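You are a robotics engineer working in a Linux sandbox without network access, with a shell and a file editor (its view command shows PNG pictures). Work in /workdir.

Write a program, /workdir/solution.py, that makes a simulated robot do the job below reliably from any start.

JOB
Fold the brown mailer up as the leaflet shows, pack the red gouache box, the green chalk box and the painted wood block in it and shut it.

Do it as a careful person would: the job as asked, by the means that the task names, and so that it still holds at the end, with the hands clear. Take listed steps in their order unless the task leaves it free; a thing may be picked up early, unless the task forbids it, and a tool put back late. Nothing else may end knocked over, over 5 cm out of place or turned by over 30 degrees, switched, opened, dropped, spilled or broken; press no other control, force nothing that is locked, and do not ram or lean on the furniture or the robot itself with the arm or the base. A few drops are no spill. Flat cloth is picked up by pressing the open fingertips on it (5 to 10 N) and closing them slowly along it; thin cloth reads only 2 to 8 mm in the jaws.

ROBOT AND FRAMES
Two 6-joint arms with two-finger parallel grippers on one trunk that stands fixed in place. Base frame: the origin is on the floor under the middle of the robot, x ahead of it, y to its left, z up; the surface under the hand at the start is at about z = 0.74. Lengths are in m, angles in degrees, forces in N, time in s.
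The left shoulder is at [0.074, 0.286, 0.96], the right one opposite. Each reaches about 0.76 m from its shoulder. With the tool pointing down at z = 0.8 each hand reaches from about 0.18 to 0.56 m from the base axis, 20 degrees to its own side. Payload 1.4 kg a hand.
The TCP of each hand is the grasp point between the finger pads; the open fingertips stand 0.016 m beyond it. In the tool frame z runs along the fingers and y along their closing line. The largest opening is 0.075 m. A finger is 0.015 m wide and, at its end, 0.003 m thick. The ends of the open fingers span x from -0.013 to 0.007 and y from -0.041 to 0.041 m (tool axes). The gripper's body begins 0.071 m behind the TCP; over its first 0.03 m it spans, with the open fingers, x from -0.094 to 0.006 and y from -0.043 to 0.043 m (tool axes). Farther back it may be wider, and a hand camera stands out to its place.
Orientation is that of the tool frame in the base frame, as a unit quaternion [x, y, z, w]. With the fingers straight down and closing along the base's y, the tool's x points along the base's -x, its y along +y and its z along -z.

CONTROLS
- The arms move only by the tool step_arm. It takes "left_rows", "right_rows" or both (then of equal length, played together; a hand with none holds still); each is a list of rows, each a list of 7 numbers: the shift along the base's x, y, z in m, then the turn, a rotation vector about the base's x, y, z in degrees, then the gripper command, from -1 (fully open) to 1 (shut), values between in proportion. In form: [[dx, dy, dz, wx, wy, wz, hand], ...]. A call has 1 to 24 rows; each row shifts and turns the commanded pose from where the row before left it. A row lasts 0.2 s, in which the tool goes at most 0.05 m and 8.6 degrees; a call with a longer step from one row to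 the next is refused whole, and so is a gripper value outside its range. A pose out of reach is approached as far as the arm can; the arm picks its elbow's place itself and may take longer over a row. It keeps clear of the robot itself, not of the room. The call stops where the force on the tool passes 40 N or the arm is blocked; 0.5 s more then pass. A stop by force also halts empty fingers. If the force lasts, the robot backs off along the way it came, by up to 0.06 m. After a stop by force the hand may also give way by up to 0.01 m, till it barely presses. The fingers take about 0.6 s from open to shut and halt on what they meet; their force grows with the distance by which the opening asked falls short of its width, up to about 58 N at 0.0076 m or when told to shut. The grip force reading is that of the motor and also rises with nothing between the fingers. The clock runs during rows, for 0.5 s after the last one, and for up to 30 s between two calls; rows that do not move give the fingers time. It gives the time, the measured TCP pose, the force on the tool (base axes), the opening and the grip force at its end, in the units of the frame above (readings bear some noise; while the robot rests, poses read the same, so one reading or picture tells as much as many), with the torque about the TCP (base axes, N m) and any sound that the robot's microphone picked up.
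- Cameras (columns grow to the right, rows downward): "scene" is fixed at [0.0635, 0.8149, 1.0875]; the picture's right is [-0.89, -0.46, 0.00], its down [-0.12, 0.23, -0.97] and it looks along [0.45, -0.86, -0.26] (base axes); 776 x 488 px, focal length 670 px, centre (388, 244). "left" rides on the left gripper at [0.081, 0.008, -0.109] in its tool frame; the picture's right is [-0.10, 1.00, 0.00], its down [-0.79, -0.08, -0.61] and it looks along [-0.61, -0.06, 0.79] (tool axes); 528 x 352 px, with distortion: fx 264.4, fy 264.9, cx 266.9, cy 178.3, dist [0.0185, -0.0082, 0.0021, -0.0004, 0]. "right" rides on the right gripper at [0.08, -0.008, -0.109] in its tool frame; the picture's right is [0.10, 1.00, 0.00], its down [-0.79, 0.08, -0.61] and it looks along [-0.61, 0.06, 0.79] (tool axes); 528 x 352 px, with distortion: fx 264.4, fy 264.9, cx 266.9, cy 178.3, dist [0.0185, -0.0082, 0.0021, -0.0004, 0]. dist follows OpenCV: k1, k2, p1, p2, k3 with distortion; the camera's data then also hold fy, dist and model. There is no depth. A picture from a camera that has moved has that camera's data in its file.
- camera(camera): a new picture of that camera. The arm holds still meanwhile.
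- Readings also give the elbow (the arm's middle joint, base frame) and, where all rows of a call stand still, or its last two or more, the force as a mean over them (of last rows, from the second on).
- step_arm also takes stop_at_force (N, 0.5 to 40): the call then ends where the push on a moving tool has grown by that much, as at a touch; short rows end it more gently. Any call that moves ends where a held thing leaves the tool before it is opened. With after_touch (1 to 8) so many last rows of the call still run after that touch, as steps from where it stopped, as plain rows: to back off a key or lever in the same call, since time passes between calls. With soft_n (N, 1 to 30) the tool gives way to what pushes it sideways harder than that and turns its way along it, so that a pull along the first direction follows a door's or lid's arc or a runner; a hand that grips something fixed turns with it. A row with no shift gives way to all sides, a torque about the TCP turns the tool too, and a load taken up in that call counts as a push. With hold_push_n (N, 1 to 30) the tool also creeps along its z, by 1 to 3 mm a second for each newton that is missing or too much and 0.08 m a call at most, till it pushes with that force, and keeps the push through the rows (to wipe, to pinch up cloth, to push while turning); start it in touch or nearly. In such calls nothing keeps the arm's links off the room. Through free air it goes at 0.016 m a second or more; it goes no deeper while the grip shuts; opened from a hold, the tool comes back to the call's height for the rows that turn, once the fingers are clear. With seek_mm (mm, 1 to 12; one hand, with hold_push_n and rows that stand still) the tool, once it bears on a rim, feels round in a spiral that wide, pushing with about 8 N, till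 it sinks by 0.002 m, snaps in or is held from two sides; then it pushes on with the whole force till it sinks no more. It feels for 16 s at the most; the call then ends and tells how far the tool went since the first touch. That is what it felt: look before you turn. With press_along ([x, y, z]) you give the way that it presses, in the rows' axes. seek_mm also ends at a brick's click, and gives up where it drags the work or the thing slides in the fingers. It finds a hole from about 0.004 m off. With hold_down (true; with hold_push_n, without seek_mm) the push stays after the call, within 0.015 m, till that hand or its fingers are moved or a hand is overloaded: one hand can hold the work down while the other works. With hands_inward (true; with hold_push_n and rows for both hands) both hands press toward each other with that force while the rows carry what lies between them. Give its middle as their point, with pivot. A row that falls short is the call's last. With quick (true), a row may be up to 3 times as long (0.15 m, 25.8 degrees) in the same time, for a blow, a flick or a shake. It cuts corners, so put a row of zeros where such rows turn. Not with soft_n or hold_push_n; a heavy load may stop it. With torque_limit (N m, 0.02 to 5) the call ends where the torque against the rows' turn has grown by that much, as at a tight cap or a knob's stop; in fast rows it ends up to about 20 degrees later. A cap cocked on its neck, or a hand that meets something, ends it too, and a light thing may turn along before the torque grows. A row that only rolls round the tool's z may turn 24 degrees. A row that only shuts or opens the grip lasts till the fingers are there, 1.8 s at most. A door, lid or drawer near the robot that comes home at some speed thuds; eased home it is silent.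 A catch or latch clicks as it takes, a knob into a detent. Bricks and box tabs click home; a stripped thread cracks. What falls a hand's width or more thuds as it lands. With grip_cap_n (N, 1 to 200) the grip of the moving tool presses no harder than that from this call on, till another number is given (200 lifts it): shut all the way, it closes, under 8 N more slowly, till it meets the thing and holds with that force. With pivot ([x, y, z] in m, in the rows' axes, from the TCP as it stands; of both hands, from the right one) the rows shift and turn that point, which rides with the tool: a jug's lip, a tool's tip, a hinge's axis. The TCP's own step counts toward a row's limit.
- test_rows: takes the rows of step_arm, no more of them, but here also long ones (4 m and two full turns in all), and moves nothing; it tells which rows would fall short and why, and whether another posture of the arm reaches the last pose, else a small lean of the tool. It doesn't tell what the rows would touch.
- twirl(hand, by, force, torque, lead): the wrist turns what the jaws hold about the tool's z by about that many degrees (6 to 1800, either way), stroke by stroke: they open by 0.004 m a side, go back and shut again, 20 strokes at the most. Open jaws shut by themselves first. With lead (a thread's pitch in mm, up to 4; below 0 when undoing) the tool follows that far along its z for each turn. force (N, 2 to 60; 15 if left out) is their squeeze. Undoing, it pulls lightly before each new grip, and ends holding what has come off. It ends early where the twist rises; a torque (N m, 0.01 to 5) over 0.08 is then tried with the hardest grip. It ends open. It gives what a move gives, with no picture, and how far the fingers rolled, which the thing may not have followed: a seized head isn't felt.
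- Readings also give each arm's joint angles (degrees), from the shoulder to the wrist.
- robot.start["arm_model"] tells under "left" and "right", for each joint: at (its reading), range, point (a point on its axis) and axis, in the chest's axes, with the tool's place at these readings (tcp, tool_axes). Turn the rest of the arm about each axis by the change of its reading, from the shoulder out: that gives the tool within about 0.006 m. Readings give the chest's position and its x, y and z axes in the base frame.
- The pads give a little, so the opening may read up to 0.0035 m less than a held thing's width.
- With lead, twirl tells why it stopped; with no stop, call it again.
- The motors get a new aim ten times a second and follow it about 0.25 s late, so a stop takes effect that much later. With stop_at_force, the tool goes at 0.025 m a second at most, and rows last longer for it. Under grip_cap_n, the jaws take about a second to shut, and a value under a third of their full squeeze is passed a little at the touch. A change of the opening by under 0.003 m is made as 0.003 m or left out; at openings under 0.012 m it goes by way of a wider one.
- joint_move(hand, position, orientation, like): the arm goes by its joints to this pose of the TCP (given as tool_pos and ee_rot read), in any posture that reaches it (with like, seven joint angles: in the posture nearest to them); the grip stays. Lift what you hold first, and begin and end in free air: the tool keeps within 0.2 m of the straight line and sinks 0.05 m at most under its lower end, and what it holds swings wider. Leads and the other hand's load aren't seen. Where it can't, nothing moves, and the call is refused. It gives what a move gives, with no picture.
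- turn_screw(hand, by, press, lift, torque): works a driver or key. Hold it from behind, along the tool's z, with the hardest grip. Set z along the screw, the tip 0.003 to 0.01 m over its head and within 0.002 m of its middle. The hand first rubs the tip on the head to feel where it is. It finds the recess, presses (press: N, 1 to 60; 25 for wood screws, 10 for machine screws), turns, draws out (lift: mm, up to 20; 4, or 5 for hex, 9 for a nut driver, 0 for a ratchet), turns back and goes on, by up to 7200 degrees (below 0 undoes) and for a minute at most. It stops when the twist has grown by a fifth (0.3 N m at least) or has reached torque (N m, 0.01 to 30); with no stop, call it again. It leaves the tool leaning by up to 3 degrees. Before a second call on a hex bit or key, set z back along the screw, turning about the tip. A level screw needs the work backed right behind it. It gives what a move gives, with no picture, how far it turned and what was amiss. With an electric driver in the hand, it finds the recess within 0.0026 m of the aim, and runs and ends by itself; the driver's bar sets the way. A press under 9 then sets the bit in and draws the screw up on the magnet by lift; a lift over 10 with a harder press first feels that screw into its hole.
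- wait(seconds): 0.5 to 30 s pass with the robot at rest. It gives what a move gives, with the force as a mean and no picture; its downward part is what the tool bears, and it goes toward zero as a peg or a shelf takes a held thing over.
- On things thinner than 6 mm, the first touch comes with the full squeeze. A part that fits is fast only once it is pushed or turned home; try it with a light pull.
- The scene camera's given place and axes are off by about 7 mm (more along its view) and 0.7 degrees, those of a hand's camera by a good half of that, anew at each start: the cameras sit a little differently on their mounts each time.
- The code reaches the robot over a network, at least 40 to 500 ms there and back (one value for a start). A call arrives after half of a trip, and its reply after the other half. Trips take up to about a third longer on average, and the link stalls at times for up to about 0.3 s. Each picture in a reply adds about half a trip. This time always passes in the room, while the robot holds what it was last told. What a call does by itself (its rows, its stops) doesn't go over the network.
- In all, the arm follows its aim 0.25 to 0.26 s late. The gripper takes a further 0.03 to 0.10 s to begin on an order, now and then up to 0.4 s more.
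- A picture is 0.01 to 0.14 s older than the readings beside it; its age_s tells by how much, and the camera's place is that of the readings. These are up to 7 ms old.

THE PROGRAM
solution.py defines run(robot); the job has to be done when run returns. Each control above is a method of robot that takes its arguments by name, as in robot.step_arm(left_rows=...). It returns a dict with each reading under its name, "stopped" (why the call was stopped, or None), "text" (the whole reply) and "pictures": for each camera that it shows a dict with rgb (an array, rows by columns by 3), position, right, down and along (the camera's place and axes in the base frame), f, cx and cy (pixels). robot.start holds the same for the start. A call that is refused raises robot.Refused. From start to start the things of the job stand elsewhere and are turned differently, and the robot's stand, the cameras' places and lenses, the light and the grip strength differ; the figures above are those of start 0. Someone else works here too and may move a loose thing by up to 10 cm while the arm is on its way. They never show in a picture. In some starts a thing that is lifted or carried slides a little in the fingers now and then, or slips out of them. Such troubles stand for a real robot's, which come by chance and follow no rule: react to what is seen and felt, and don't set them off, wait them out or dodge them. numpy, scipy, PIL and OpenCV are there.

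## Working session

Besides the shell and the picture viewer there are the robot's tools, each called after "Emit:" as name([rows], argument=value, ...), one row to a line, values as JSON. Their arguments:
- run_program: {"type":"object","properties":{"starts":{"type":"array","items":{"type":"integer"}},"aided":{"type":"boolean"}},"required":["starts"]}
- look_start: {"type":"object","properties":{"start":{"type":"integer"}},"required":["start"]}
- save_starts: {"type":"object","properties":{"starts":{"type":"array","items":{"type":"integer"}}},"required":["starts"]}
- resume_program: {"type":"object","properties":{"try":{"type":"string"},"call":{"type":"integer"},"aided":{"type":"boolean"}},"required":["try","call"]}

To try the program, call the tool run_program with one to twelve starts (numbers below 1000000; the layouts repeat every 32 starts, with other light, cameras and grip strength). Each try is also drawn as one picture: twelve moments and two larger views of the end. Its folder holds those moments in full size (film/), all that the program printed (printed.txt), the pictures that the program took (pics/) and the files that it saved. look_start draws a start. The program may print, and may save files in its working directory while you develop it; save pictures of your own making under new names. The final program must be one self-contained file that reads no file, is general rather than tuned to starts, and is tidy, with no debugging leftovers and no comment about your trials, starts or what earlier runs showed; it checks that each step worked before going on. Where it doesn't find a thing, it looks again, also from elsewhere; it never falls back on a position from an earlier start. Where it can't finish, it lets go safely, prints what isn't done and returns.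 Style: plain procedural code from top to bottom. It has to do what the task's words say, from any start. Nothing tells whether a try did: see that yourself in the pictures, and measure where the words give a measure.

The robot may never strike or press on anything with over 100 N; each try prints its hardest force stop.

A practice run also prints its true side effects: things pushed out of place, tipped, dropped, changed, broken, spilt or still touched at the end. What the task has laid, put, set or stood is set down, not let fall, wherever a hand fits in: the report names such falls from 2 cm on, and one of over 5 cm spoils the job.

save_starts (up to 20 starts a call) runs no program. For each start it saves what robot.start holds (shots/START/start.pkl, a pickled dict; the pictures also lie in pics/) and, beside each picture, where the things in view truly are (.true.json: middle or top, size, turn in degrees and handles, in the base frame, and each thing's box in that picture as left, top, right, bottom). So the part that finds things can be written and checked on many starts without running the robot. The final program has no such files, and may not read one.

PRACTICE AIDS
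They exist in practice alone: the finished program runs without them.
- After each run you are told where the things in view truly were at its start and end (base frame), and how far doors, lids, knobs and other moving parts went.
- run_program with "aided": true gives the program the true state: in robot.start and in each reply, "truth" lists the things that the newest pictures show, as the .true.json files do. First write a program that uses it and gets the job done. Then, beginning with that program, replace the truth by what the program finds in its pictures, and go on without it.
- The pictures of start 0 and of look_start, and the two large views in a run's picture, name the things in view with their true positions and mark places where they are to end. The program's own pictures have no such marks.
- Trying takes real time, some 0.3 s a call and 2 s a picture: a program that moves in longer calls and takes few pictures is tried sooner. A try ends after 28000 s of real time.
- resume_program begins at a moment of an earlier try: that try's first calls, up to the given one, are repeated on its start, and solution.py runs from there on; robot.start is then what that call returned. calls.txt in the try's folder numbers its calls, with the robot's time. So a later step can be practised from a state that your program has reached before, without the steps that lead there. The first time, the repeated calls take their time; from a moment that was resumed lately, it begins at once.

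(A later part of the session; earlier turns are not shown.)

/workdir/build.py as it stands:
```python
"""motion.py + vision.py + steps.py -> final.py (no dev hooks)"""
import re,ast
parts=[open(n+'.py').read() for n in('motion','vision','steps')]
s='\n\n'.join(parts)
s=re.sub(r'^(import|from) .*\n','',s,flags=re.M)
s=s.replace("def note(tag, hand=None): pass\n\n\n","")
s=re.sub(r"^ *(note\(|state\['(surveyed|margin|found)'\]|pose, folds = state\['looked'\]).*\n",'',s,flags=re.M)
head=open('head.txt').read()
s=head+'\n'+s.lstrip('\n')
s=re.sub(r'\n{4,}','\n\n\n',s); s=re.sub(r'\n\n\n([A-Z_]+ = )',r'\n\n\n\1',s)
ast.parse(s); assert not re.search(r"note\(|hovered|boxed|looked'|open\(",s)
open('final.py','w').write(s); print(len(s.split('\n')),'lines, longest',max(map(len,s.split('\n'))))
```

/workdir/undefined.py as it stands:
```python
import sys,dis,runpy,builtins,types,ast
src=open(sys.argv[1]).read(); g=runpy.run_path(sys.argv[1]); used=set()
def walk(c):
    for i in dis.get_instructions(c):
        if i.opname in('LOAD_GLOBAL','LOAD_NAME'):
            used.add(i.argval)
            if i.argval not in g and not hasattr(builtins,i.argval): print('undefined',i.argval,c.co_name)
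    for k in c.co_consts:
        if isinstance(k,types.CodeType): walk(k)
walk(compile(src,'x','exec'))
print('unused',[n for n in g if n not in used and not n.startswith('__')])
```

Emit:
run_program(starts=[9,10,22,138,12,15], aided=true)

```text
start 9: the program ran to its end; ended at 215 s after 112 calls; force stops 0; side effects: none; picture: runs/086_start9/film.png
truly, at the start (base frame, m): brown mailer middle [0.489, 0.125, 0.741], turned -166.0 degrees; red gouache box middle [0.369, -0.243, 0.748], turned -24.0 degrees; brown mailer inside top [0.49, 0.121, 0.743], turned -166.0 degrees; green chalk box middle [0.595, -0.264, 0.748], turned -67.0 degrees; painted wood block middle [0.443, 0.405, 0.748], turned 160.0 degrees; brown mailer right front ear middle [0.358, 0.186, 0.741], turned to -0.0 degrees (shut 90.0, open 0.0); brown mailer right outer wall middle [0.367, 0.095, 0.741], turned to -0.0 degrees (shut 90.0, open 0.0); brown mailer right wall top middle [0.33, 0.086, 0.741], turned to -0.0 degrees (shut 90.0, open 0.0); brown mailer front wall middle [0.467, 0.213, 0.741], turned to 0.0 degrees (shut 90.0, open 0.0); brown mailer right inner wall middle [0.294, 0.078, 0.741], turned to -0.0 degrees (shut 90.0, open 0.0); brown mailer right back ear middle [0.401, 0.011, 0.741], turned to 0.0 degrees (shut 90.0, open 0.0); brown mailer left front ear middle [0.577, 0.239, 0.741], turned to -0.0 degrees (shut 90.0, open 0.0); brown mailer back wall middle [0.511, 0.037, 0.741], turned to -0.0 degrees (shut 90.0, open 0.0); brown mailer left outer wall middle [0.611, 0.155, 0.741], turned to -0.0 degrees (shut 90.0, open 0.0); brown mailer right lid wing middle [0.43, -0.075, 0.741], turned to 0.0 degrees (shut 90.0, open 0.0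); brown mailer left wall top middle [0.648, 0.164, 0.741], turned to 0.0 degrees (shut 90.0, open 0.0)
truly, at the end (base frame, m): brown mailer middle [0.489, 0.125, 0.741], turned -166.0 degrees; red gouache box middle [0.404, -0.366, 0.748], turned 0.0 degrees; brown mailer inside top [0.49, 0.121, 0.743], turned -166.0 degrees; green chalk box middle [0.495, -0.427, 0.748], turned 7.0 degrees; painted wood block middle [0.397, 0.373, 0.748], turned -178.0 degrees; brown mailer right front ear middle [0.358, 0.186, 0.741], turned to -0.0 degrees (shut 90.0, open 0.0); brown mailer front wall middle [0.467, 0.213, 0.741], turned to 0.0 degrees (shut 90.0, open 0.0); brown mailer right outer wall middle [0.367, 0.095, 0.741], turned to -0.0 degrees (shut 90.0, open 0.0); brown mailer right wall top middle [0.33, 0.086, 0.741], turned to -0.0 degrees (shut 90.0, open 0.0); brown mailer right inner wall middle [0.294, 0.078, 0.741], turned to -0.0 degrees (shut 90.0, open 0.0); brown mailer left front ear middle [0.577, 0.239, 0.741], turned to -0.0 degrees (shut 90.0, open 0.0); brown mailer right lid wing middle [0.43, -0.075, 0.741], turned to 0.0 degrees (shut 90.0, open 0.0); brown mailer tuck flap middle [0.552, -0.133, 0.741], turned to -0.0 degrees (shut 90.0, open 0.0); brown mailer right back ear middle [0.401, 0.011, 0.741], turned to 0.0 degrees (shut 90.0, open 0.0); brown mailer left outer wall middle [0.611, 0.155, 0.741], turned to -0.0 degrees (shut 90.0, open 0.0); brown mailer back wall middle [0.511, 0.037, 0.741], turned to -0.0 degrees (shut 90.0, open 0.0)
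truly, parts that move: brown mailer right front ear turns from 90 (shut) to 0 (open) degrees: -0 at the start, -0 to -0 on the way, -0 at the end; brown mailer right outer wall turns from 90 (shut) to 0 (open) degrees: -0 at the start, -0 to -0 on the way, -0 at the end; brown mailer right wall top turns from 90 (shut) to 0 (open) degrees: -0 at the start, -0 to -0 on the way, -0 at the end; brown mailer front wall turns from 90 (shut) to 0 (open) degrees: 0 at the start, 0 to 0 on the way, 0 at the end; brown mailer right inner wall turns from 90 (shut) to 0 (open) degrees: -0 at the start, -0 to -0 on the way, -0 at the end; brown mailer right back ear turns from 90 (shut) to 0 (open) degrees: 0 at the start, 0 to 0 on the way, 0 at the end; brown mailer left front ear turns from 90 (shut) to 0 (open) degrees: -0 at the start, -0 to -0 on the way, -0 at the end; brown mailer back wall turns from 90 (shut) to 0 (open) degrees: -0 at the start, -0 to -0 on the way, -0 at the end

start 10: the program ran to its end; ended at 214 s after 108 calls; force stops 0; side effects: none; picture: runs/086_start10/film.png
truly, at the start (base frame, m): brown mailer middle [0.452, 0.107, 0.741], turned -124.0 degrees; red gouache box middle [0.439, -0.248, 0.748], turned -102.0 degrees; brown mailer inside top [0.455, 0.105, 0.743], turned -124.0 degrees; green chalk box middle [0.592, -0.261, 0.748], turned 109.0 degrees; painted wood block middle [0.431, 0.42, 0.748], turned -139.0 degrees; brown mailer front wall middle [0.377, 0.158, 0.741], turned to 0.0 degrees (shut 90.0, open 0.0); brown mailer left front ear middle [0.441, 0.251, 0.741], turned to -0.0 degrees (shut 90.0, open 0.0); brown mailer right front ear middle [0.315, 0.064, 0.741], turned to -0.0 degrees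 (shut 90.0, open 0.0); brown mailer left outer wall middle [0.522, 0.211, 0.741], turned to -0.0 degrees (shut 90.0, open 0.0); brown mailer right outer wall middle [0.382, 0.003, 0.741], turned to -0.0 degrees (shut 90.0, open 0.0); brown mailer left wall top middle [0.543, 0.243, 0.741], turned to 0.0 degrees (shut 90.0, open 0.0); brown mailer right wall top middle [0.36, -0.028, 0.741], turned to 0.0 degrees (shut 90.0, open 0.0); brown mailer back wall middle [0.527, 0.056, 0.741], turned to -0.0 degrees (shut 90.0, open 0.0); brown mailer left inner wall middle [0.564, 0.273, 0.741], turned to 0.0 degrees (shut 90.0, open 0.0); brown mailer right inner wall middle [0.34, -0.059, 0.741], turned to 0.0 degrees (shut 90.0, open 0.0); brown mailer left back ear middle [0.589, 0.15, 0.741], turned to 0.0 degrees (shut 90.0, open 0.0)
truly, at the end (base frame, m): brown mailer middle [0.452, 0.107, 0.741], turned -124.0 degrees; red gouache box middle [0.382, -0.358, 0.748], turned 178.0 degrees; brown mailer inside top [0.455, 0.105, 0.743], turned -124.0 degrees; green chalk box middle [0.473, -0.42, 0.748], turned -180.0 degrees; painted wood block middle [0.394, 0.374, 0.748], turned 179.0 degrees; brown mailer left front ear middle [0.441, 0.251, 0.741], turned to -0.0 degrees (shut 90.0, open 0.0); brown mailer front wall middle [0.377, 0.158, 0.741], turned to 0.0 degrees (shut 90.0, open 0.0); brown mailer left outer wall middle [0.522, 0.211, 0.741], turned to -0.0 degrees (shut 90.0, open 0.0); brown mailer left wall top middle [0.543, 0.243, 0.741], turned to 0.0 degrees (shut 90.0, open 0.0); brown mailer left inner wall middle [0.564, 0.273, 0.741], turned to 0.0 degrees (shut 90.0, open 0.0); brown mailer right inner wall middle [0.34, -0.059, 0.741],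 turned to 0.0 degrees (shut 90.0, open 0.0); brown mailer right front ear middle [0.315, 0.064, 0.741], turned to -0.0 degrees (shut 90.0, open 0.0); brown mailer right wall top middle [0.36, -0.028, 0.741], turned to 0.0 degrees (shut 90.0, open 0.0); brown mailer right back ear middle [0.463, -0.036, 0.741], turned to 0.0 degrees (shut 90.0, open 0.0); brown mailer left back ear middle [0.589, 0.15, 0.741], turned to 0.0 degrees (shut 90.0, open 0.0); brown mailer right lid wing middle [0.542, -0.081, 0.741], turned to 0.0 degrees (shut 90.0, open 0.0)
truly, parts that move: brown mailer front wall turns from 90 (shut) to 0 (open) degrees: 0 at the start, 0 to 0 on the way, 0 at the end; brown mailer left front ear turns from 90 (shut) to 0 (open) degrees: -0 at the start, -0 to -0 on the way, -0 at the end; brown mailer right front ear turns from 90 (shut) to 0 (open) degrees: -0 at the start, -0 to -0 on the way, -0 at the end; brown mailer left outer wall turns from 90 (shut) to 0 (open) degrees: -0 at the start, -0 to -0 on the way, -0 at the end; brown mailer right outer wall turns from 90 (shut) to 0 (open) degrees: -0 at the start, -0 to -0 on the way, -0 at the end; brown mailer left wall top turns from 90 (shut) to 0 (open) degrees: 0 at the start, 0 to 0 on the way, 0 at the end; brown mailer right wall top turns from 90 (shut) to 0 (open) degrees: 0 at the start, 0 to 0 on the way, 0 at the end; brown mailer back wall turns from 90 (shut) to 0 (open) degrees: -0 at the start, -0 to -0 on the way, -0 at the end

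start 22: the program ran to its end; ended at 180 s after 112 calls; force stops 0; side effects: none; picture: runs/086_start22/film.png
truly, at the start (base frame, m): brown mailer middle [0.5, 0.079, 0.741], turned -136.0 degrees; red gouache box middle [0.36, -0.296, 0.748], turned 22.0 degrees; brown mailer inside top [0.503, 0.076, 0.743], turned -136.0 degrees; green chalk box middle [0.593, -0.301, 0.748], turned -74.0 degrees; painted wood block middle [0.478, 0.335, 0.748], turned -82.0 degrees; brown mailer front wall middle [0.437, 0.144, 0.741], turned to 0.0 degrees (shut 90.0, open 0.0); brown mailer right front ear middle [0.357, 0.065, 0.741], turned to -0.0 degrees (shut 90.0, open 0.0); brown mailer left front ear middle [0.518, 0.222, 0.741], turned to -0.0 degrees (shut 90.0, open 0.0); brown mailer right outer wall middle [0.41, -0.008, 0.741], turned to -0.0 degrees (shut 90.0, open 0.0); brown mailer right wall top middle [0.382, -0.035, 0.741], turned to 0.0 degrees (shut 90.0, open 0.0); brown mailer right inner wall middle [0.356, -0.06, 0.741], turned to 0.0 degrees (shut 90.0, open 0.0); brown mailer left outer wall middle [0.59, 0.166, 0.741], turned to -0.0 degrees (shut 90.0, open 0.0); brown mailer back wall middle [0.563, 0.014, 0.741], turned to -0.0 degrees (shut 90.0, open 0.0); brown mailer left wall top middle [0.617, 0.193, 0.741], turned to 0.0 degrees (shut 90.0, open 0.0); brown mailer right back ear middle [0.481, -0.064, 0.741], turned to 0.0 degrees (shut 90.0, open 0.0); brown mailer left inner wall middle [0.644, 0.219, 0.741], turned to 0.0 degrees (shut 90.0, open 0.0)
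truly, at the end (base frame, m): brown mailer middle [0.5, 0.079, 0.741], turned -136.0 degrees; red gouache box middle [0.405, -0.371, 0.748], turned -1.0 degrees; brown mailer inside top [0.503, 0.076, 0.743], turned -136.0 degrees; green chalk box middle [0.488, -0.429, 0.748], turned 1.0 degrees; painted wood block middle [0.404, 0.368, 0.748], turned 1.0 degrees; brown mailer front wall middle [0.437, 0.144, 0.741], turned to 0.0 degrees (shut 90.0, open 0.0); brown mailer left front ear middle [0.518, 0.222, 0.741], turned to -0.0 degrees (shut 90.0, open 0.0); brown mailer right front ear middle [0.357, 0.065, 0.741], turned to -0.0 degrees (shut 90.0, open 0.0); brown mailer right inner wall middle [0.356, -0.06, 0.741], turned to 0.0 degrees (shut 90.0, open 0.0); brown mailer left outer wall middle [0.59, 0.166, 0.741], turned to -0.0 degrees (shut 90.0, open 0.0); brown mailer right lid wing middle [0.55, -0.124, 0.741], turned to 0.0 degrees (shut 90.0, open 0.0); brown mailer right wall top middle [0.382, -0.035, 0.741], turned to 0.0 degrees (shut 90.0, open 0.0); brown mailer right back ear middle [0.481, -0.064, 0.741], turned to 0.0 degrees (shut 90.0, open 0.0); brown mailer left wall top middle [0.617, 0.193, 0.741], turned to 0.0 degrees (shut 90.0, open 0.0); brown mailer left inner wall middle [0.644, 0.219, 0.741], turned to 0.0 degrees (shut 90.0, open 0.0); brown mailer right outer wall middle [0.41, -0.008, 0.741], turned to -0.0 degrees (shut 90.0, open 0.0)
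truly, parts that move: brown mailer front wall turns from 90 (shut) to 0 (open) degrees: 0 at the start, 0 to 0 on the way, 0 at the end; brown mailer right front ear turns from 90 (shut) to 0 (open) degrees: -0 at the start, -0 to -0 on the way, -0 at the end; brown mailer left front ear turns from 90 (shut) to 0 (open) degrees: -0 at the start, -0 to -0 on the way, -0 at the end; brown mailer right outer wall turns from 90 (shut) to 0 (open) degrees: -0 at the start, -0 to -0 on the way, -0 at the end; brown mailer right wall top turns from 90 (shut) to 0 (open) degrees: 0 at the start, 0 to 0 on the way, 0 at the end; brown mailer right inner wall turns from 90 (shut) to 0 (open) degrees: 0 at the start, 0 to 0 on the way, 0 at the end; brown mailer left outer wall turns from 90 (shut) to 0 (open) degrees: -0 at the start, -0 to -0 on the way, -0 at the end; brown mailer back wall turns from 90 (shut) to 0 (open) degrees: -0 at the start, -0 to -0 on the way, -0 at the end

start 138: the program ran to its end; ended at 194 s after 108 calls; force stops 0; side effects: none; picture: runs/086_start138/film.png
truly, at the start (base frame, m): brown mailer middle [0.452, 0.107, 0.741], turned -124.0 degrees; red gouache box middle [0.439, -0.248, 0.748], turned -102.0 degrees; brown mailer inside top [0.455, 0.105, 0.743], turned -124.0 degrees; green chalk box middle [0.592, -0.261, 0.748], turned 109.0 degrees; painted wood block middle [0.431, 0.42, 0.748], turned -139.0 degrees; brown mailer right inner wall middle [0.34, -0.059, 0.741], turned to 0.0 degrees (shut 90.0, open 0.0); brown mailer front wall middle [0.377, 0.158, 0.741], turned to 0.0 degrees (shut 90.0, open 0.0); brown mailer right wall top middle [0.36, -0.028, 0.741], turned to 0.0 degrees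 (shut 90.0, open 0.0); brown mailer right outer wall middle [0.382, 0.003, 0.741], turned to -0.0 degrees (shut 90.0, open 0.0); brown mailer left front ear middle [0.441, 0.251, 0.741], turned to -0.0 degrees (shut 90.0, open 0.0); brown mailer right front ear middle [0.315, 0.064, 0.741], turned to -0.0 degrees (shut 90.0, open 0.0); brown mailer right back ear middle [0.463, -0.036, 0.741], turned to 0.0 degrees (shut 90.0, open 0.0); brown mailer left outer wall middle [0.522, 0.211, 0.741], turned to -0.0 degrees (shut 90.0, open 0.0); brown mailer left wall top middle [0.543, 0.243, 0.741], turned to 0.0 degrees (shut 90.0, open 0.0); brown mailer back wall middle [0.527, 0.056, 0.741], turned to -0.0 degrees (shut 90.0, open 0.0); brown mailer right lid wing middle [0.542, -0.081, 0.741], turned to 0.0 degrees (shut 90.0, open 0.0)
truly, at the end (base frame, m): brown mailer middle [0.452, 0.107, 0.741], turned -124.0 degrees; red gouache box middle [0.381, -0.356, 0.748], turned 179.0 degrees; brown mailer inside top [0.455, 0.105, 0.743], turned -124.0 degrees; green chalk box middle [0.472, -0.421, 0.748], turned 179.0 degrees; painted wood block middle [0.393, 0.374, 0.748], turned 180.0 degrees; brown mailer left front ear middle [0.441, 0.251, 0.741], turned to -0.0 degrees (shut 90.0, open 0.0); brown mailer front wall middle [0.377, 0.158, 0.741], turned to 0.0 degrees (shut 90.0, open 0.0); brown mailer left outer wall middle [0.522, 0.211, 0.741], turned to -0.0 degrees (shut 90.0, open 0.0); brown mailer left wall top middle [0.543, 0.243, 0.741], turned to 0.0 degrees (shut 90.0, open 0.0); brown mailer left inner wall middle [0.564, 0.273, 0.741], turned to 0.0 degrees (shut 90.0, open 0.0); brown mailer right inner wall middle [0.34, -0.059, 0.741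], turned to 0.0 degrees (shut 90.0, open 0.0); brown mailer right front ear middle [0.315, 0.064, 0.741], turned to -0.0 degrees (shut 90.0, open 0.0); brown mailer right wall top middle [0.36, -0.028, 0.741], turned to 0.0 degrees (shut 90.0, open 0.0); brown mailer right back ear middle [0.463, -0.036, 0.741], turned to 0.0 degrees (shut 90.0, open 0.0); brown mailer left back ear middle [0.589, 0.15, 0.741], turned to 0.0 degrees (shut 90.0, open 0.0); brown mailer right lid wing middle [0.542, -0.081, 0.741], turned to 0.0 degrees (shut 90.0, open 0.0)
truly, parts that move: brown mailer right inner wall turns from 90 (shut) to 0 (open) degrees: 0 at the start, 0 to 0 on the way, 0 at the end; brown mailer front wall turns from 90 (shut) to 0 (open) degrees: 0 at the start, 0 to 0 on the way, 0 at the end; brown mailer right wall top turns from 90 (shut) to 0 (open) degrees: 0 at the start, 0 to 0 on the way, 0 at the end; brown mailer right outer wall turns from 90 (shut) to 0 (open) degrees: -0 at the start, -0 to -0 on the way, -0 at the end; brown mailer left front ear turns from 90 (shut) to 0 (open) degrees: -0 at the start, -0 to -0 on the way, -0 at the end; brown mailer right front ear turns from 90 (shut) to 0 (open) degrees: -0 at the start, -0 to -0 on the way, -0 at the end; brown mailer right back ear turns from 90 (shut) to 0 (open) degrees: 0 at the start, 0 to 0 on the way, 0 at the end; brown mailer left outer wall turns from 90 (shut) to 0 (open) degrees: -0 at the start, -0 to -0 on the way, -0 at the end

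start 12: the program ran to its end; ended at 180 s after 113 calls; force stops 0; side effects: none; picture: runs/086_start12/film.png
truly, at the start (base frame, m): brown mailer middle [0.461, 0.027, 0.741], turned -96.0 degrees; red gouache box middle [0.418, -0.347, 0.748], turned 174.0 degrees; brown mailer inside top [0.465, 0.027, 0.743], turned -96.0 degrees; green chalk box middle [0.578, -0.342, 0.748], turned 33.0 degrees; painted wood block middle [0.526, 0.372, 0.748], turned -101.0 degrees; brown mailer left front ear middle [0.384, 0.149, 0.741], turned to -0.0 degrees (shut 90.0, open 0.0); brown mailer front wall middle [0.371, 0.037, 0.741], turned to 0.0 degrees (shut 90.0, open 0.0); brown mailer left outer wall middle [0.475, 0.152, 0.741], turned to -0.0 degrees (shut 90.0, open 0.0); brown mailer left wall top middle [0.479, 0.19, 0.741], turned to 0.0 degrees (shut 90.0, open 0.0); brown mailer right front ear middle [0.36, -0.075, 0.741], turned to -0.0 degrees (shut 90.0, open 0.0); brown mailer left inner wall middle [0.483, 0.227, 0.741], turned to 0.0 degrees (shut 90.0, open 0.0); brown mailer left back ear middle [0.563, 0.13, 0.741], turned to 0.0 degrees (shut 90.0, open 0.0); brown mailer right outer wall middle [0.448, -0.098, 0.741], turned to -0.0 degrees (shut 90.0, open 0.0); brown mailer back wall middle [0.552, 0.017, 0.741], turned to -0.0 degrees (shut 90.0, open 0.0); brown mailer right wall top middle [0.444, -0.135, 0.741], turned to 0.0 degrees (shut 90.0, open 0.0); brown mailer right back ear middle [0.539, -0.094, 0.741], turned to 0.0 degrees (shut 90.0, open 0.0)
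truly, at the end (base frame, m): brown mailer middle [0.461, 0.027, 0.741], turned -96.0 degrees; red gouache box middle [0.395, -0.363, 0.748], turned -180.0 degrees; brown mailer inside top [0.465, 0.027, 0.743], turned -96.0 degrees; green chalk box middle [0.482, -0.428, 0.748], turned -1.0 degrees; painted wood block middle [0.405, 0.368, 0.748], turned 178.0 degrees; brown mailer left inner wall middle [0.483, 0.227, 0.741], turned to 0.0 degrees (shut 90.0, open 0.0); brown mailer left front ear middle [0.384, 0.149, 0.741], turned to -0.0 degrees (shut 90.0, open 0.0); brown mailer right inner wall middle [0.44, -0.172, 0.741], turned to 0.0 degrees (shut 90.0, open 0.0); brown mailer left wall top middle [0.479, 0.19, 0.741], turned to 0.0 degrees (shut 90.0, open 0.0); brown mailer right wall top middle [0.444, -0.135, 0.741], turned to 0.0 degrees (shut 90.0, open 0.0); brown mailer left outer wall middle [0.475, 0.152, 0.741], turned to -0.0 degrees (shut 90.0, open 0.0); brown mailer right front ear middle [0.36, -0.075, 0.741], turned to -0.0 degrees (shut 90.0, open 0.0); brown mailer right outer wall middle [0.448, -0.098, 0.741], turned to -0.0 degrees (shut 90.0, open 0.0); brown mailer front wall middle [0.371, 0.037, 0.741], turned to 0.0 degrees (shut 90.0, open 0.0); brown mailer left back ear middle [0.563, 0.13, 0.741], turned to 0.0 degrees (shut 90.0, open 0.0); brown mailer right back ear middle [0.539, -0.094, 0.741], turned to 0.0 degrees (shut 90.0, open 0.0)
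truly, parts that move: brown mailer left front ear turns from 90 (shut) to 0 (open) degrees: -0 at the start, -0 to -0 on the way, -0 at the end; brown mailer front wall turns from 90 (shut) to 0 (open) degrees: 0 at the start, 0 to 0 on the way, 0 at the end; brown mailer left outer wall turns from 90 (shut) to 0 (open) degrees: -0 at the start, -0 to -0 on the way, -0 at the end; brown mailer left wall top turns from 90 (shut) to 0 (open) degrees: 0 at the start, 0 to 0 on the way, 0 at the end; brown mailer right front ear turns from 90 (shut) to 0 (open) degrees: -0 at the start, -0 to -0 on the way, -0 at the end; brown mailer left inner wall turns from 90 (shut) to 0 (open) degrees: 0 at the start, 0 to 0 on the way, 0 at the end; brown mailer left back ear turns from 90 (shut) to 0 (open) degrees: 0 at the start, 0 to 0 on the way, 0 at the end; brown mailer right outer wall turns from 90 (shut) to 0 (open) degrees: -0 at the start, -0 to -0 on the way, -0 at the end

start 15: the program ran to its end; ended at 176 s after 114 calls; force stops 0; side effects: none; picture: runs/086_start15/film.png
truly, at the start (base frame, m): brown mailer middle [0.4, -0.052, 0.741], turned -86.0 degrees; red gouache box middle [0.382, -0.353, 0.748], turned -162.0 degrees; brown mailer inside top [0.404, -0.051, 0.743], turned -86.0 degrees; green chalk box middle [0.55, -0.374, 0.748], turned -155.0 degrees; painted wood block middle [0.47, 0.342, 0.748], turned 14.0 degrees; brown mailer left front ear middle [0.303, 0.055, 0.741], turned to -0.0 degrees (shut 90.0, open 0.0); brown mailer left outer wall middle [0.391, 0.074, 0.741], turned to -0.0 degrees (shut 90.0, open 0.0); brown mailer left wall top middle [0.389, 0.111, 0.741], turned to 0.0 degrees (shut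 90.0, open 0.0); brown mailer left inner wall middle [0.386, 0.149, 0.741], turned to 0.0 degrees (shut 90.0, open 0.0); brown mailer front wall middle [0.309, -0.058, 0.741], turned to 0.0 degrees (shut 90.0, open 0.0); brown mailer left back ear middle [0.482, 0.067, 0.741], turned to 0.0 degrees (shut 90.0, open 0.0); brown mailer right front ear middle [0.318, -0.17, 0.741], turned to -0.0 degrees (shut 90.0, open 0.0); brown mailer back wall middle [0.491, -0.045, 0.741], turned to -0.0 degrees (shut 90.0, open 0.0); brown mailer right outer wall middle [0.408, -0.177, 0.741], turned to -0.0 degrees (shut 90.0, open 0.0); brown mailer left lid wing middle [0.573, 0.065, 0.741], turned to 0.0 degrees (shut 90.0, open 0.0); brown mailer right wall top middle [0.411, -0.215, 0.741], turned to 0.0 degrees (shut 90.0, open 0.0)
truly, at the end (base frame, m): brown mailer middle [0.4, -0.052, 0.741], turned -86.0 degrees; red gouache box middle [0.385, -0.368, 0.748], turned 179.0 degrees; brown mailer inside top [0.404, -0.051, 0.743], turned -86.0 degrees; green chalk box middle [0.474, -0.433, 0.748], turned -177.0 degrees; painted wood block middle [0.399, 0.366, 0.748], turned -2.0 degrees; brown mailer right inner wall middle [0.413, -0.252, 0.741], turned to 0.0 degrees (shut 90.0, open 0.0); brown mailer right wall top middle [0.411, -0.215, 0.741], turned to 0.0 degrees (shut 90.0, open 0.0); brown mailer right front ear middle [0.318, -0.17, 0.741], turned to -0.0 degrees (shut 90.0, open 0.0); brown mailer right outer wall middle [0.408, -0.177, 0.741], turned to -0.0 degrees (shut 90.0, open 0.0); brown mailer left inner wall middle [0.386, 0.149, 0.741], turned to 0.0 degrees (shut 90.0, open 0.0); brown mailer left wall top middle [0.389, 0.111, 0.741],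 turned to 0.0 degrees (shut 90.0, open 0.0); brown mailer right back ear middle [0.497, -0.158, 0.741], turned to 0.0 degrees (shut 90.0, open 0.0); brown mailer left outer wall middle [0.391, 0.074, 0.741], turned to -0.0 degrees (shut 90.0, open 0.0); brown mailer front wall middle [0.309, -0.058, 0.741], turned to 0.0 degrees (shut 90.0, open 0.0); brown mailer left front ear middle [0.303, 0.055, 0.741], turned to -0.0 degrees (shut 90.0, open 0.0); brown mailer left back ear middle [0.482, 0.067, 0.741], turned to 0.0 degrees (shut 90.0, open 0.0)
truly, parts that move: brown mailer left front ear turns from 90 (shut) to 0 (open) degrees: -0 at the start, -0 to -0 on the way, -0 at the end; brown mailer left outer wall turns from 90 (shut) to 0 (open) degrees: -0 at the start, -0 to -0 on the way, -0 at the end; brown mailer left wall top turns from 90 (shut) to 0 (open) degrees: 0 at the start, 0 to 0 on the way, 0 at the end; brown mailer left inner wall turns from 90 (shut) to 0 (open) degrees: 0 at the start, 0 to 0 on the way, 0 at the end; brown mailer front wall turns from 90 (shut) to 0 (open) degrees: 0 at the start, 0 to 0 on the way, 0 at the end; brown mailer left back ear turns from 90 (shut) to 0 (open) degrees: 0 at the start, 0 to 0 on the way, 0 at the end; brown mailer right front ear turns from 90 (shut) to 0 (open) degrees: -0 at the start, -0 to -0 on the way, -0 at the end; brown mailer back wall turns from 90 (shut) to 0 (open) degrees: -0 at the start, -0 to -0 on the way, -0 at the end
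```

```bash
cd /workdir && cp final_082.py solution.py; for s in 9 10 22 138 12 15; do echo "== $s"; grep -E "RESULT|usual|slipped|Trouble|Error" runs/086_start$s/printed.txt; done
```

```text
== 9
RESULT red g skew 25 calls 10 gap 44.8 laid [22.  0.  1.] [0]
RESULT green skew 25 calls 10 gap 45.0 laid [ 3.  0. -9.] [0]
RESULT paint skew 25 calls 10 gap 51.2 laid [-1.  2. -3.] [0]
RESULT red g skew -25 calls 10 gap 44.9 laid [8. 1. 0.] [0]
RESULT green skew -25 calls 14 gap 43.6 laid [9. 3. 7.] [0]
RESULT paint skew -25 calls 10 gap 49.6 laid [1. 2. 2.] [0]
== 10
RESULT red g skew 25 calls 10 gap 47.1 laid [-9. 10.  4.] [0]
RESULT green skew 25 calls 10 gap 43.0 laid [-19.   7.  -4.] [0]
RESULT paint skew 25 calls 10 gap 49.5 laid [-2.  2. -2.] [0]
RESULT red g skew -25 calls 10 gap 45.3 laid [-14.   9.  -2.] [0]
RESULT green skew -25 calls 10 gap 41.6 laid [-13.  10.   0.] [0]
RESULT paint skew -25 calls 10 gap 49.5 laid [-2.  3. -1.] [0]
== 22
RESULT red g skew 25 calls 14 gap 47.5 laid [9. 1. 7.] [0]
RESULT green skew 25 calls 10 gap 43.7 laid [ 0. -3. -6.] [0]
RESULT paint skew 25 calls 10 gap 49.8 laid [12. -2. -1.] [0]
RESULT red g skew -25 calls 10 gap 45.1 laid [ 9. -4. -1.] [0]
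RESULT green skew -25 calls 10 gap 41.8 laid [2. 1. 1.] [0]
RESULT paint skew -25 calls 10 gap 49.8 laid [ 8. -3.  1.] [0]
== 138
RESULT red g skew 25 calls 10 gap 45.6 laid [-10.  10.   1.] [0]
RESULT green skew 25 calls 10 gap 41.8 laid [-22.   8.  -2.] [0]
RESULT paint skew 25 calls 10 gap 49.7 laid [-4.  1. -2.] [0]
RESULT red g skew -25 calls 10 gap 45.1 laid [-15.  11.  -1.] [0]
RESULT green skew -25 calls 10 gap 41.8 laid [-14.   9.  -1.] [0]
RESULT paint skew -25 calls 10 gap 49.4 laid [-3.  3.  0.] [0]
== 12
RESULT red g skew 25 calls 18 gap 47.2 laid [-1.  1. -8.] [0]
RESULT green skew 25 calls 10 gap 43.5 laid [-3.  3.  6.] [0]
RESULT paint skew 25 calls 10 gap 50.0 laid [ 4. -2.  1.] [0]
RESULT red g skew -25 calls 10 gap 45.2 laid [-1.  4.  0.] [0]
RESULT green skew -25 calls 10 gap 41.5 laid [-4.  2. -1.] [0]
RESULT paint skew -25 calls 10 gap 49.5 laid [ 9. -3. -2.] [0]
== 15
RESULT red g skew 25 calls 10 gap 46.2 laid [-4.  0.  3.] [0]
The green chalk box slipped out of the fingers
RESULT green skew 25 calls 14 gap 42.8 laid [ -1.8  -3.2 -27. ] [0]
RESULT paint skew 25 calls 10 gap 49.9 laid [ 0. -5.  1.] [0]
RESULT red g skew -25 calls 10 gap 45.3 laid [-11.  -1.  -1.] [0]
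RESULT green skew -25 calls 10 gap 42.8 laid [-12.  -3.   3.] [0]
RESULT paint skew -25 calls 10 gap 49.3 laid [ 3. -5. -2.] [0]
```

```bash
cd /workdir && python3 build.py && python3 undefined.py final.py && diff final_082.py final.py; cp final.py final_087.py; cp steps.py steps_087.py; cp final_087.py solution.py
```

```text
1637 lines, longest 180
unused ['run']
697a698
> BENT_ELBOW = 52       # a straighter arm sags and is slow to settle
824,825c825,826
<         room += [inverse(hand, point['at'] - FINGER_TIP * point['rot'][:, 2], point['rot'])[1] - 8,
<                  (np.hypot(np.maximum(parts[:, 0] - 150, 0), np.maximum(parts[:, 2] - 893, 0)) - sizes).min()]
---
>         q, margin = inverse(hand, point['at'] - state[hand]['shift'] - FINGER_TIP * point['rot'][:, 2], point['rot'])
>         room += [margin - 8, q[2] - BENT_ELBOW, (np.hypot(np.maximum(parts[:, 0] - 150, 0), np.maximum(parts[:, 2] - 893, 0)) - sizes).min()]
859c860,861
<     Close to the robot only the far end can be taken, and a little askew at that. None if no grip fits."""
---
>     Close to the robot only the far end can be taken. There and at arm's length the hand may stand askew: the jaws then square the item.
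>     None if no grip fits."""
861c863
<     for off, skew, first, least in [(0, 0, PACKING_PITCH, 0), (end, 0, PACKING_PITCH - 6, -8), (end, 15, PACKING_PITCH - 6, -8)]:
---
>     for off, skew, least in [(0, 0, 0), (0, 15, 0), (end, 0, -8), (end, 15, -8), (0, 25, -8)]:
863,864d864
<         if room_beside(item, pose[:2] + np.outer([1, -1], rot_z(pose[2])[:2, 1]) * (OPEN / 2 + 2)) < 7:
<             continue
866,868c866,870
<         grips = [(pitch, room_at_item(hand, pose, heading, pitch), heading) for pitch in range(first, -34 if off else -30, -6) for heading in headings]
<         for pitch, room, heading in sorted(grips, reverse=True):
<             if room > least and in_reach(hand, *way_to_item(hand, pose, heading, pitch), over_item(pose, heading, pitch, 7, OPEN)):
---
>         pitches = range(PACKING_PITCH - 6, -34, -6) if off else range(PACKING_PITCH, -30, -6)
>         for pitch, room, heading in sorted(((pitch, room_at_item(hand, pose, heading, pitch), heading) for pitch in pitches for heading in headings), reverse=True):
>             fingers = pose[:2] + np.outer([1, -1], rot_z(heading)[:2, 1]) * (OPEN / 2 + 2)
>             fits = room > least and room_beside(item, fingers) > 7
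>             if fits and in_reach(hand, *way_to_item(hand, pose, heading, pitch), over_item(pose, heading, pitch, 7, OPEN)):
```

Emit:
run_program(starts=[164,169,170,173,177,178,179,182,183,185,186,202])

```text
start 164: the program ran to its end; ended at 896 s after 439 calls; force stops 0; side effects: none; picture: runs/087_start164/film.png
truly, at the start (base frame, m): brown mailer middle [0.315, 0.148, 0.741], turned -84.0 degrees; red gouache box middle [0.335, -0.217, 0.748], turned 47.0 degrees; brown mailer inside top [0.319, 0.148, 0.743], turned -84.0 degrees; green chalk box middle [0.448, -0.181, 0.748], turned -73.0 degrees; painted wood block middle [0.286, 0.496, 0.748], turned -58.0 degrees; brown mailer right wall top middle [0.333, -0.015, 0.741], turned to 0.0 degrees (shut 90.0, open 0.0); brown mailer right front ear middle [0.238, 0.026, 0.741], turned to -0.0 degrees (shut 90.0, open 0.0); brown mailer right inner wall middle [0.337, -0.052, 0.741], turned to 0.0 degrees (shut 90.0, open 0.0); brown mailer right outer wall middle [0.329, 0.023, 0.741], turned to -0.0 degrees (shut 90.0, open 0.0); brown mailer left outer wall middle [0.302, 0.272, 0.741], turned to -0.0 degrees (shut 90.0, open 0.0); brown mailer left back ear middle [0.392, 0.269, 0.741], turned to 0.0 degrees (shut 90.0, open 0.0); brown mailer left wall top middle [0.297, 0.31, 0.741], turned to 0.0 degrees (shut 90.0, open 0.0); brown mailer left inner wall middle [0.293, 0.347, 0.741], turned to 0.0 degrees (shut 90.0, open 0.0); brown mailer right back ear middle [0.417, 0.045, 0.741], turned to 0.0 degrees (shut 90.0, open 0.0); brown mailer back wall middle [0.406, 0.157, 0.741], turned to -0.0 degrees (shut 90.0, open 0.0); brown mailer left front ear middle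 [0.214, 0.25, 0.741], turned to -0.0 degrees (shut 90.0, open 0.0)
truly, at the end (base frame, m): brown mailer left wall top middle [0.406, 0.093, 0.81], turned to 93.3 degrees (shut 90.0, open 0.0); brown mailer right wall top middle [0.399, -0.082, 0.81], turned to 93.0 degrees (shut 90.0, open 0.0); brown mailer left outer wall middle [0.406, 0.096, 0.776], turned to 89.6 degrees (shut 90.0, open 0.0); brown mailer left inner wall middle [0.406, 0.089, 0.776], turned to 86.1 degrees (shut 90.0, open 0.0); brown mailer left lid wing middle [0.407, 0.082, 0.783], turned to 96.8 degrees (shut 90.0, open 0.0); yellow cloth middle [0.527, -0.425, 0.761], its own corners [[0.469, -0.4, 0.741], [0.499, -0.51, 0.741], [0.558, -0.515, 0.741], [0.622, -0.313, 0.741]], 27% lying open; brown mailer right outer wall middle [0.398, -0.086, 0.776], turned to 89.6 degrees (shut 90.0, open 0.0); brown mailer right inner wall middle [0.399, -0.079, 0.776], turned to 86.4 degrees (shut 90.0, open 0.0); brown mailer right lid wing middle [0.401, -0.071, 0.783], turned to 97.1 degrees (shut 90.0, open 0.0); brown mailer lid middle [0.402, 0.005, 0.808], turned to 91.3 degrees (shut 90.0, open 0.0); brown mailer front wall middle [0.345, 0.008, 0.776], turned to 89.3 degrees (shut 90.0, open 0.0); brown mailer tuck flap middle [0.348, 0.007, 0.775], turned to 88.3 degrees (shut 90.0, open 0.0); brown mailer back wall middle [0.458, 0.003, 0.776], turned to 91.1 degrees (shut 90.0, open 0.0)
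truly, parts that move: brown mailer right wall top turns from 90 (shut) to 0 (open) degrees: 0 at the start, -0.4 to 94 on the way, 93 at the end; brown mailer right front ear turns from 90 (shut) to 0 (open) degrees: -0 at the start, -3.2 to 169.1 on the way, 89.5 at the end; brown mailer right inner wall turns from 90 (shut) to 0 (open) degrees: 0 at the start, 0 to 132.7 on the way, 86.4 at the end; brown mailer right outer wall turns from 90 (shut) to 0 (open) degrees: -0 at the start, -0 to 90.5 on the way, 89.6 at the end; brown mailer left outer wall turns from 90 (shut) to 0 (open) degrees: -0 at the start, -0 to 94 on the way, 89.6 at the end; brown mailer left back ear turns from 90 (shut) to 0 (open) degrees: 0 at the start, -15.3 to 167.9 on the way, 89.5 at the end; brown mailer left wall top turns from 90 (shut) to 0 (open) degrees: 0 at the start, 0 to 94.8 on the way, 93.3 at the end; brown mailer left inner wall turns from 90 (shut) to 0 (open) degrees: 0 at the start, 0 to 133.3 on the way, 86.1 at the end
Done: finding the mailer
Done: making room on the table
Done: turning the blank
Done: lifting the front wall's edge
Done: folding the back wall
Done: folding the front wall
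Done: turning the box
Done: folding the left ears
Done: folding the right ears
Done: locking the left side
Done: locking the right side
Done: packing the red gouache box
Done: packing the green chalk box
Done: packing the painted wood block
Done: folding the tuck
Done: folding the left wing
Done: folding the right wing
Done: shutting the lid

start 169: the program ran to its end; ended at 967 s after 447 calls; force stops 0; side effects: none; picture: runs/087_start169/film.png
truly, at the start (base frame, m): brown mailer middle [0.489, 0.125, 0.741], turned -166.0 degrees; red gouache box middle [0.369, -0.243, 0.748], turned -24.0 degrees; brown mailer inside top [0.49, 0.121, 0.743], turned -166.0 degrees; green chalk box middle [0.595, -0.264, 0.748], turned -67.0 degrees; painted wood block middle [0.443, 0.405, 0.748], turned 160.0 degrees; brown mailer right front ear middle [0.358, 0.186, 0.741], turned to -0.0 degrees (shut 90.0, open 0.0); brown mailer right outer wall middle [0.367, 0.096, 0.741], turned to -0.0 degrees (shut 90.0, open 0.0); brown mailer right wall top middle [0.33, 0.087, 0.741], turned to -0.0 degrees (shut 90.0, open 0.0); brown mailer right lid wing middle [0.43, -0.075, 0.741], turned to 0.0 degrees (shut 90.0, open 0.0); brown mailer right inner wall middle [0.294, 0.078, 0.741], turned to -0.0 degrees (shut 90.0, open 0.0); brown mailer front wall middle [0.467, 0.213, 0.741], turned to 0.0 degrees (shut 90.0, open 0.0); brown mailer right back ear middle [0.401, 0.012, 0.741], turned to 0.0 degrees (shut 90.0, open 0.0); brown mailer lid middle [0.532, -0.05, 0.741], turned to -0.0 degrees (shut 90.0, open 0.0); brown mailer back wall middle [0.511, 0.037, 0.741], turned to -0.0 degrees (shut 90.0, open 0.0); brown mailer left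 front ear middle [0.577, 0.239, 0.741], turned to -0.0 degrees (shut 90.0, open 0.0); brown mailer tuck flap middle [0.552, -0.133, 0.741], turned to -0.0 degrees (shut 90.0, open 0.0)
truly, at the end (base frame, m): brown mailer left wall top middle [0.404, 0.091, 0.811], turned to 84.5 degrees (shut 90.0, open 0.0); brown mailer right wall top middle [0.386, -0.084, 0.81], turned to 92.9 degrees (shut 90.0, open 0.0); brown mailer left outer wall middle [0.404, 0.094, 0.776], turned to 89.6 degrees (shut 90.0, open 0.0); brown mailer right outer wall middle [0.385, -0.087, 0.776], turned to 89.6 degrees (shut 90.0, open 0.0); brown mailer left inner wall middle [0.403, 0.087, 0.777], turned to 94.8 degrees (shut 90.0, open 0.0); brown mailer left lid wing middle [0.404, 0.079, 0.783], turned to 97.1 degrees (shut 90.0, open 0.0); brown mailer right inner wall middle [0.386, -0.08, 0.776], turned to 86.5 degrees (shut 90.0, open 0.0); brown mailer right lid wing middle [0.388, -0.073, 0.783], turned to 96.6 degrees (shut 90.0, open 0.0); brown mailer lid middle [0.395, 0.003, 0.808], turned to 91.5 degrees (shut 90.0, open 0.0); brown mailer front wall middle [0.338, 0.009, 0.776], turned to 89.4 degrees (shut 90.0, open 0.0); brown mailer back wall middle [0.45, -0.002, 0.776], turned to 90.9 degrees (shut 90.0, open 0.0); yellow cloth middle [0.677, -0.475, 0.761], its own corners [[0.619, -0.45, 0.741], [0.649, -0.56, 0.741], [0.708, -0.565, 0.741], [0.772, -0.362, 0.741]], 27% lying open
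truly, parts that move: brown mailer right front ear turns from 90 (shut) to 0 (open) degrees: -0 at the start, -5.4 to 171.9 on the way, 89.5 at the end; brown mailer right outer wall turns from 90 (shut) to 0 (open) degrees: -0 at the start, -0 to 90.4 on the way, 89.6 at the end; brown mailer right wall top turns from 90 (shut) to 0 (open) degrees: -0 at the start, -1.1 to 94 on the way, 92.9 at the end; brown mailer right lid wing turns from 90 (shut) to 0 (open) degrees: 0 at the start, 0 to 172 on the way, 96.6 at the end; brown mailer right inner wall turns from 90 (shut) to 0 (open) degrees: -0 at the start, -0 to 133.3 on the way, 86.5 at the end; brown mailer front wall turns from 90 (shut) to 0 (open) degrees: 0 at the start, 0 to 137.7 on the way, 89.4 at the end; brown mailer right back ear turns from 90 (shut) to 0 (open) degrees: 0 at the start, -9.9 to 148.7 on the way, 89.5 at the end; brown mailer lid turns from 90 (shut) to 0 (open) degrees: -0 at the start, -1.4 to 91.5 on the way, 91.5 at the end
Done: finding the mailer
Done: making room on the table
Done: turning the blank
Done: lifting the front wall's edge
Done: folding the back wall
Done: folding the front wall
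Done: turning the box
Done: folding the left ears
Done: folding the right ears
Done: locking the left side
Done: locking the right side
Done: packing the red gouache box
Done: packing the green chalk box
Done: packing the painted wood block
Done: folding the tuck
Done: folding the left wing
Done: folding the right wing
Done: shutting the lid

start 170: the program ran to its end; ended at 1060 s after 459 calls; force stops 0; side effects: none; picture: runs/087_start170/film.png
truly, at the start (base frame, m): brown mailer middle [0.452, 0.107, 0.741], turned -124.0 degrees; red gouache box middle [0.439, -0.248, 0.748], turned -102.0 degrees; brown mailer inside top [0.455, 0.105, 0.743], turned -124.0 degrees; green chalk box middle [0.592, -0.26, 0.748], turned 109.0 degrees; painted wood block middle [0.431, 0.42, 0.748], turned -139.0 degrees; brown mailer right inner wall middle [0.34, -0.059, 0.741], turned to 0.0 degrees (shut 90.0, open 0.0); brown mailer front wall middle [0.377, 0.158, 0.741], turned to 0.0 degrees (shut 90.0, open 0.0); brown mailer right wall top middle [0.36, -0.028, 0.741], turned to 0.0 degrees (shut 90.0, open 0.0); brown mailer right outer wall middle [0.382, 0.003, 0.741], turned to -0.0 degrees (shut 90.0, open 0.0); brown mailer left front ear middle [0.441, 0.251, 0.741], turned to -0.0 degrees (shut 90.0, open 0.0); brown mailer right front ear middle [0.315, 0.064, 0.741], turned to -0.0 degrees (shut 90.0, open 0.0); brown mailer right back ear middle [0.463, -0.036, 0.741], turned to 0.0 degrees (shut 90.0, open 0.0); brown mailer left outer wall middle [0.522, 0.211, 0.741], turned to -0.0 degrees (shut 90.0, open 0.0); brown mailer left wall top middle [0.543, 0.243, 0.741], turned to 0.0 degrees (shut 90.0, open 0.0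); brown mailer back wall middle [0.527, 0.056, 0.741], turned to -0.0 degrees (shut 90.0, open 0.0); brown mailer right lid wing middle [0.542, -0.081, 0.741], turned to 0.0 degrees (shut 90.0, open 0.0)
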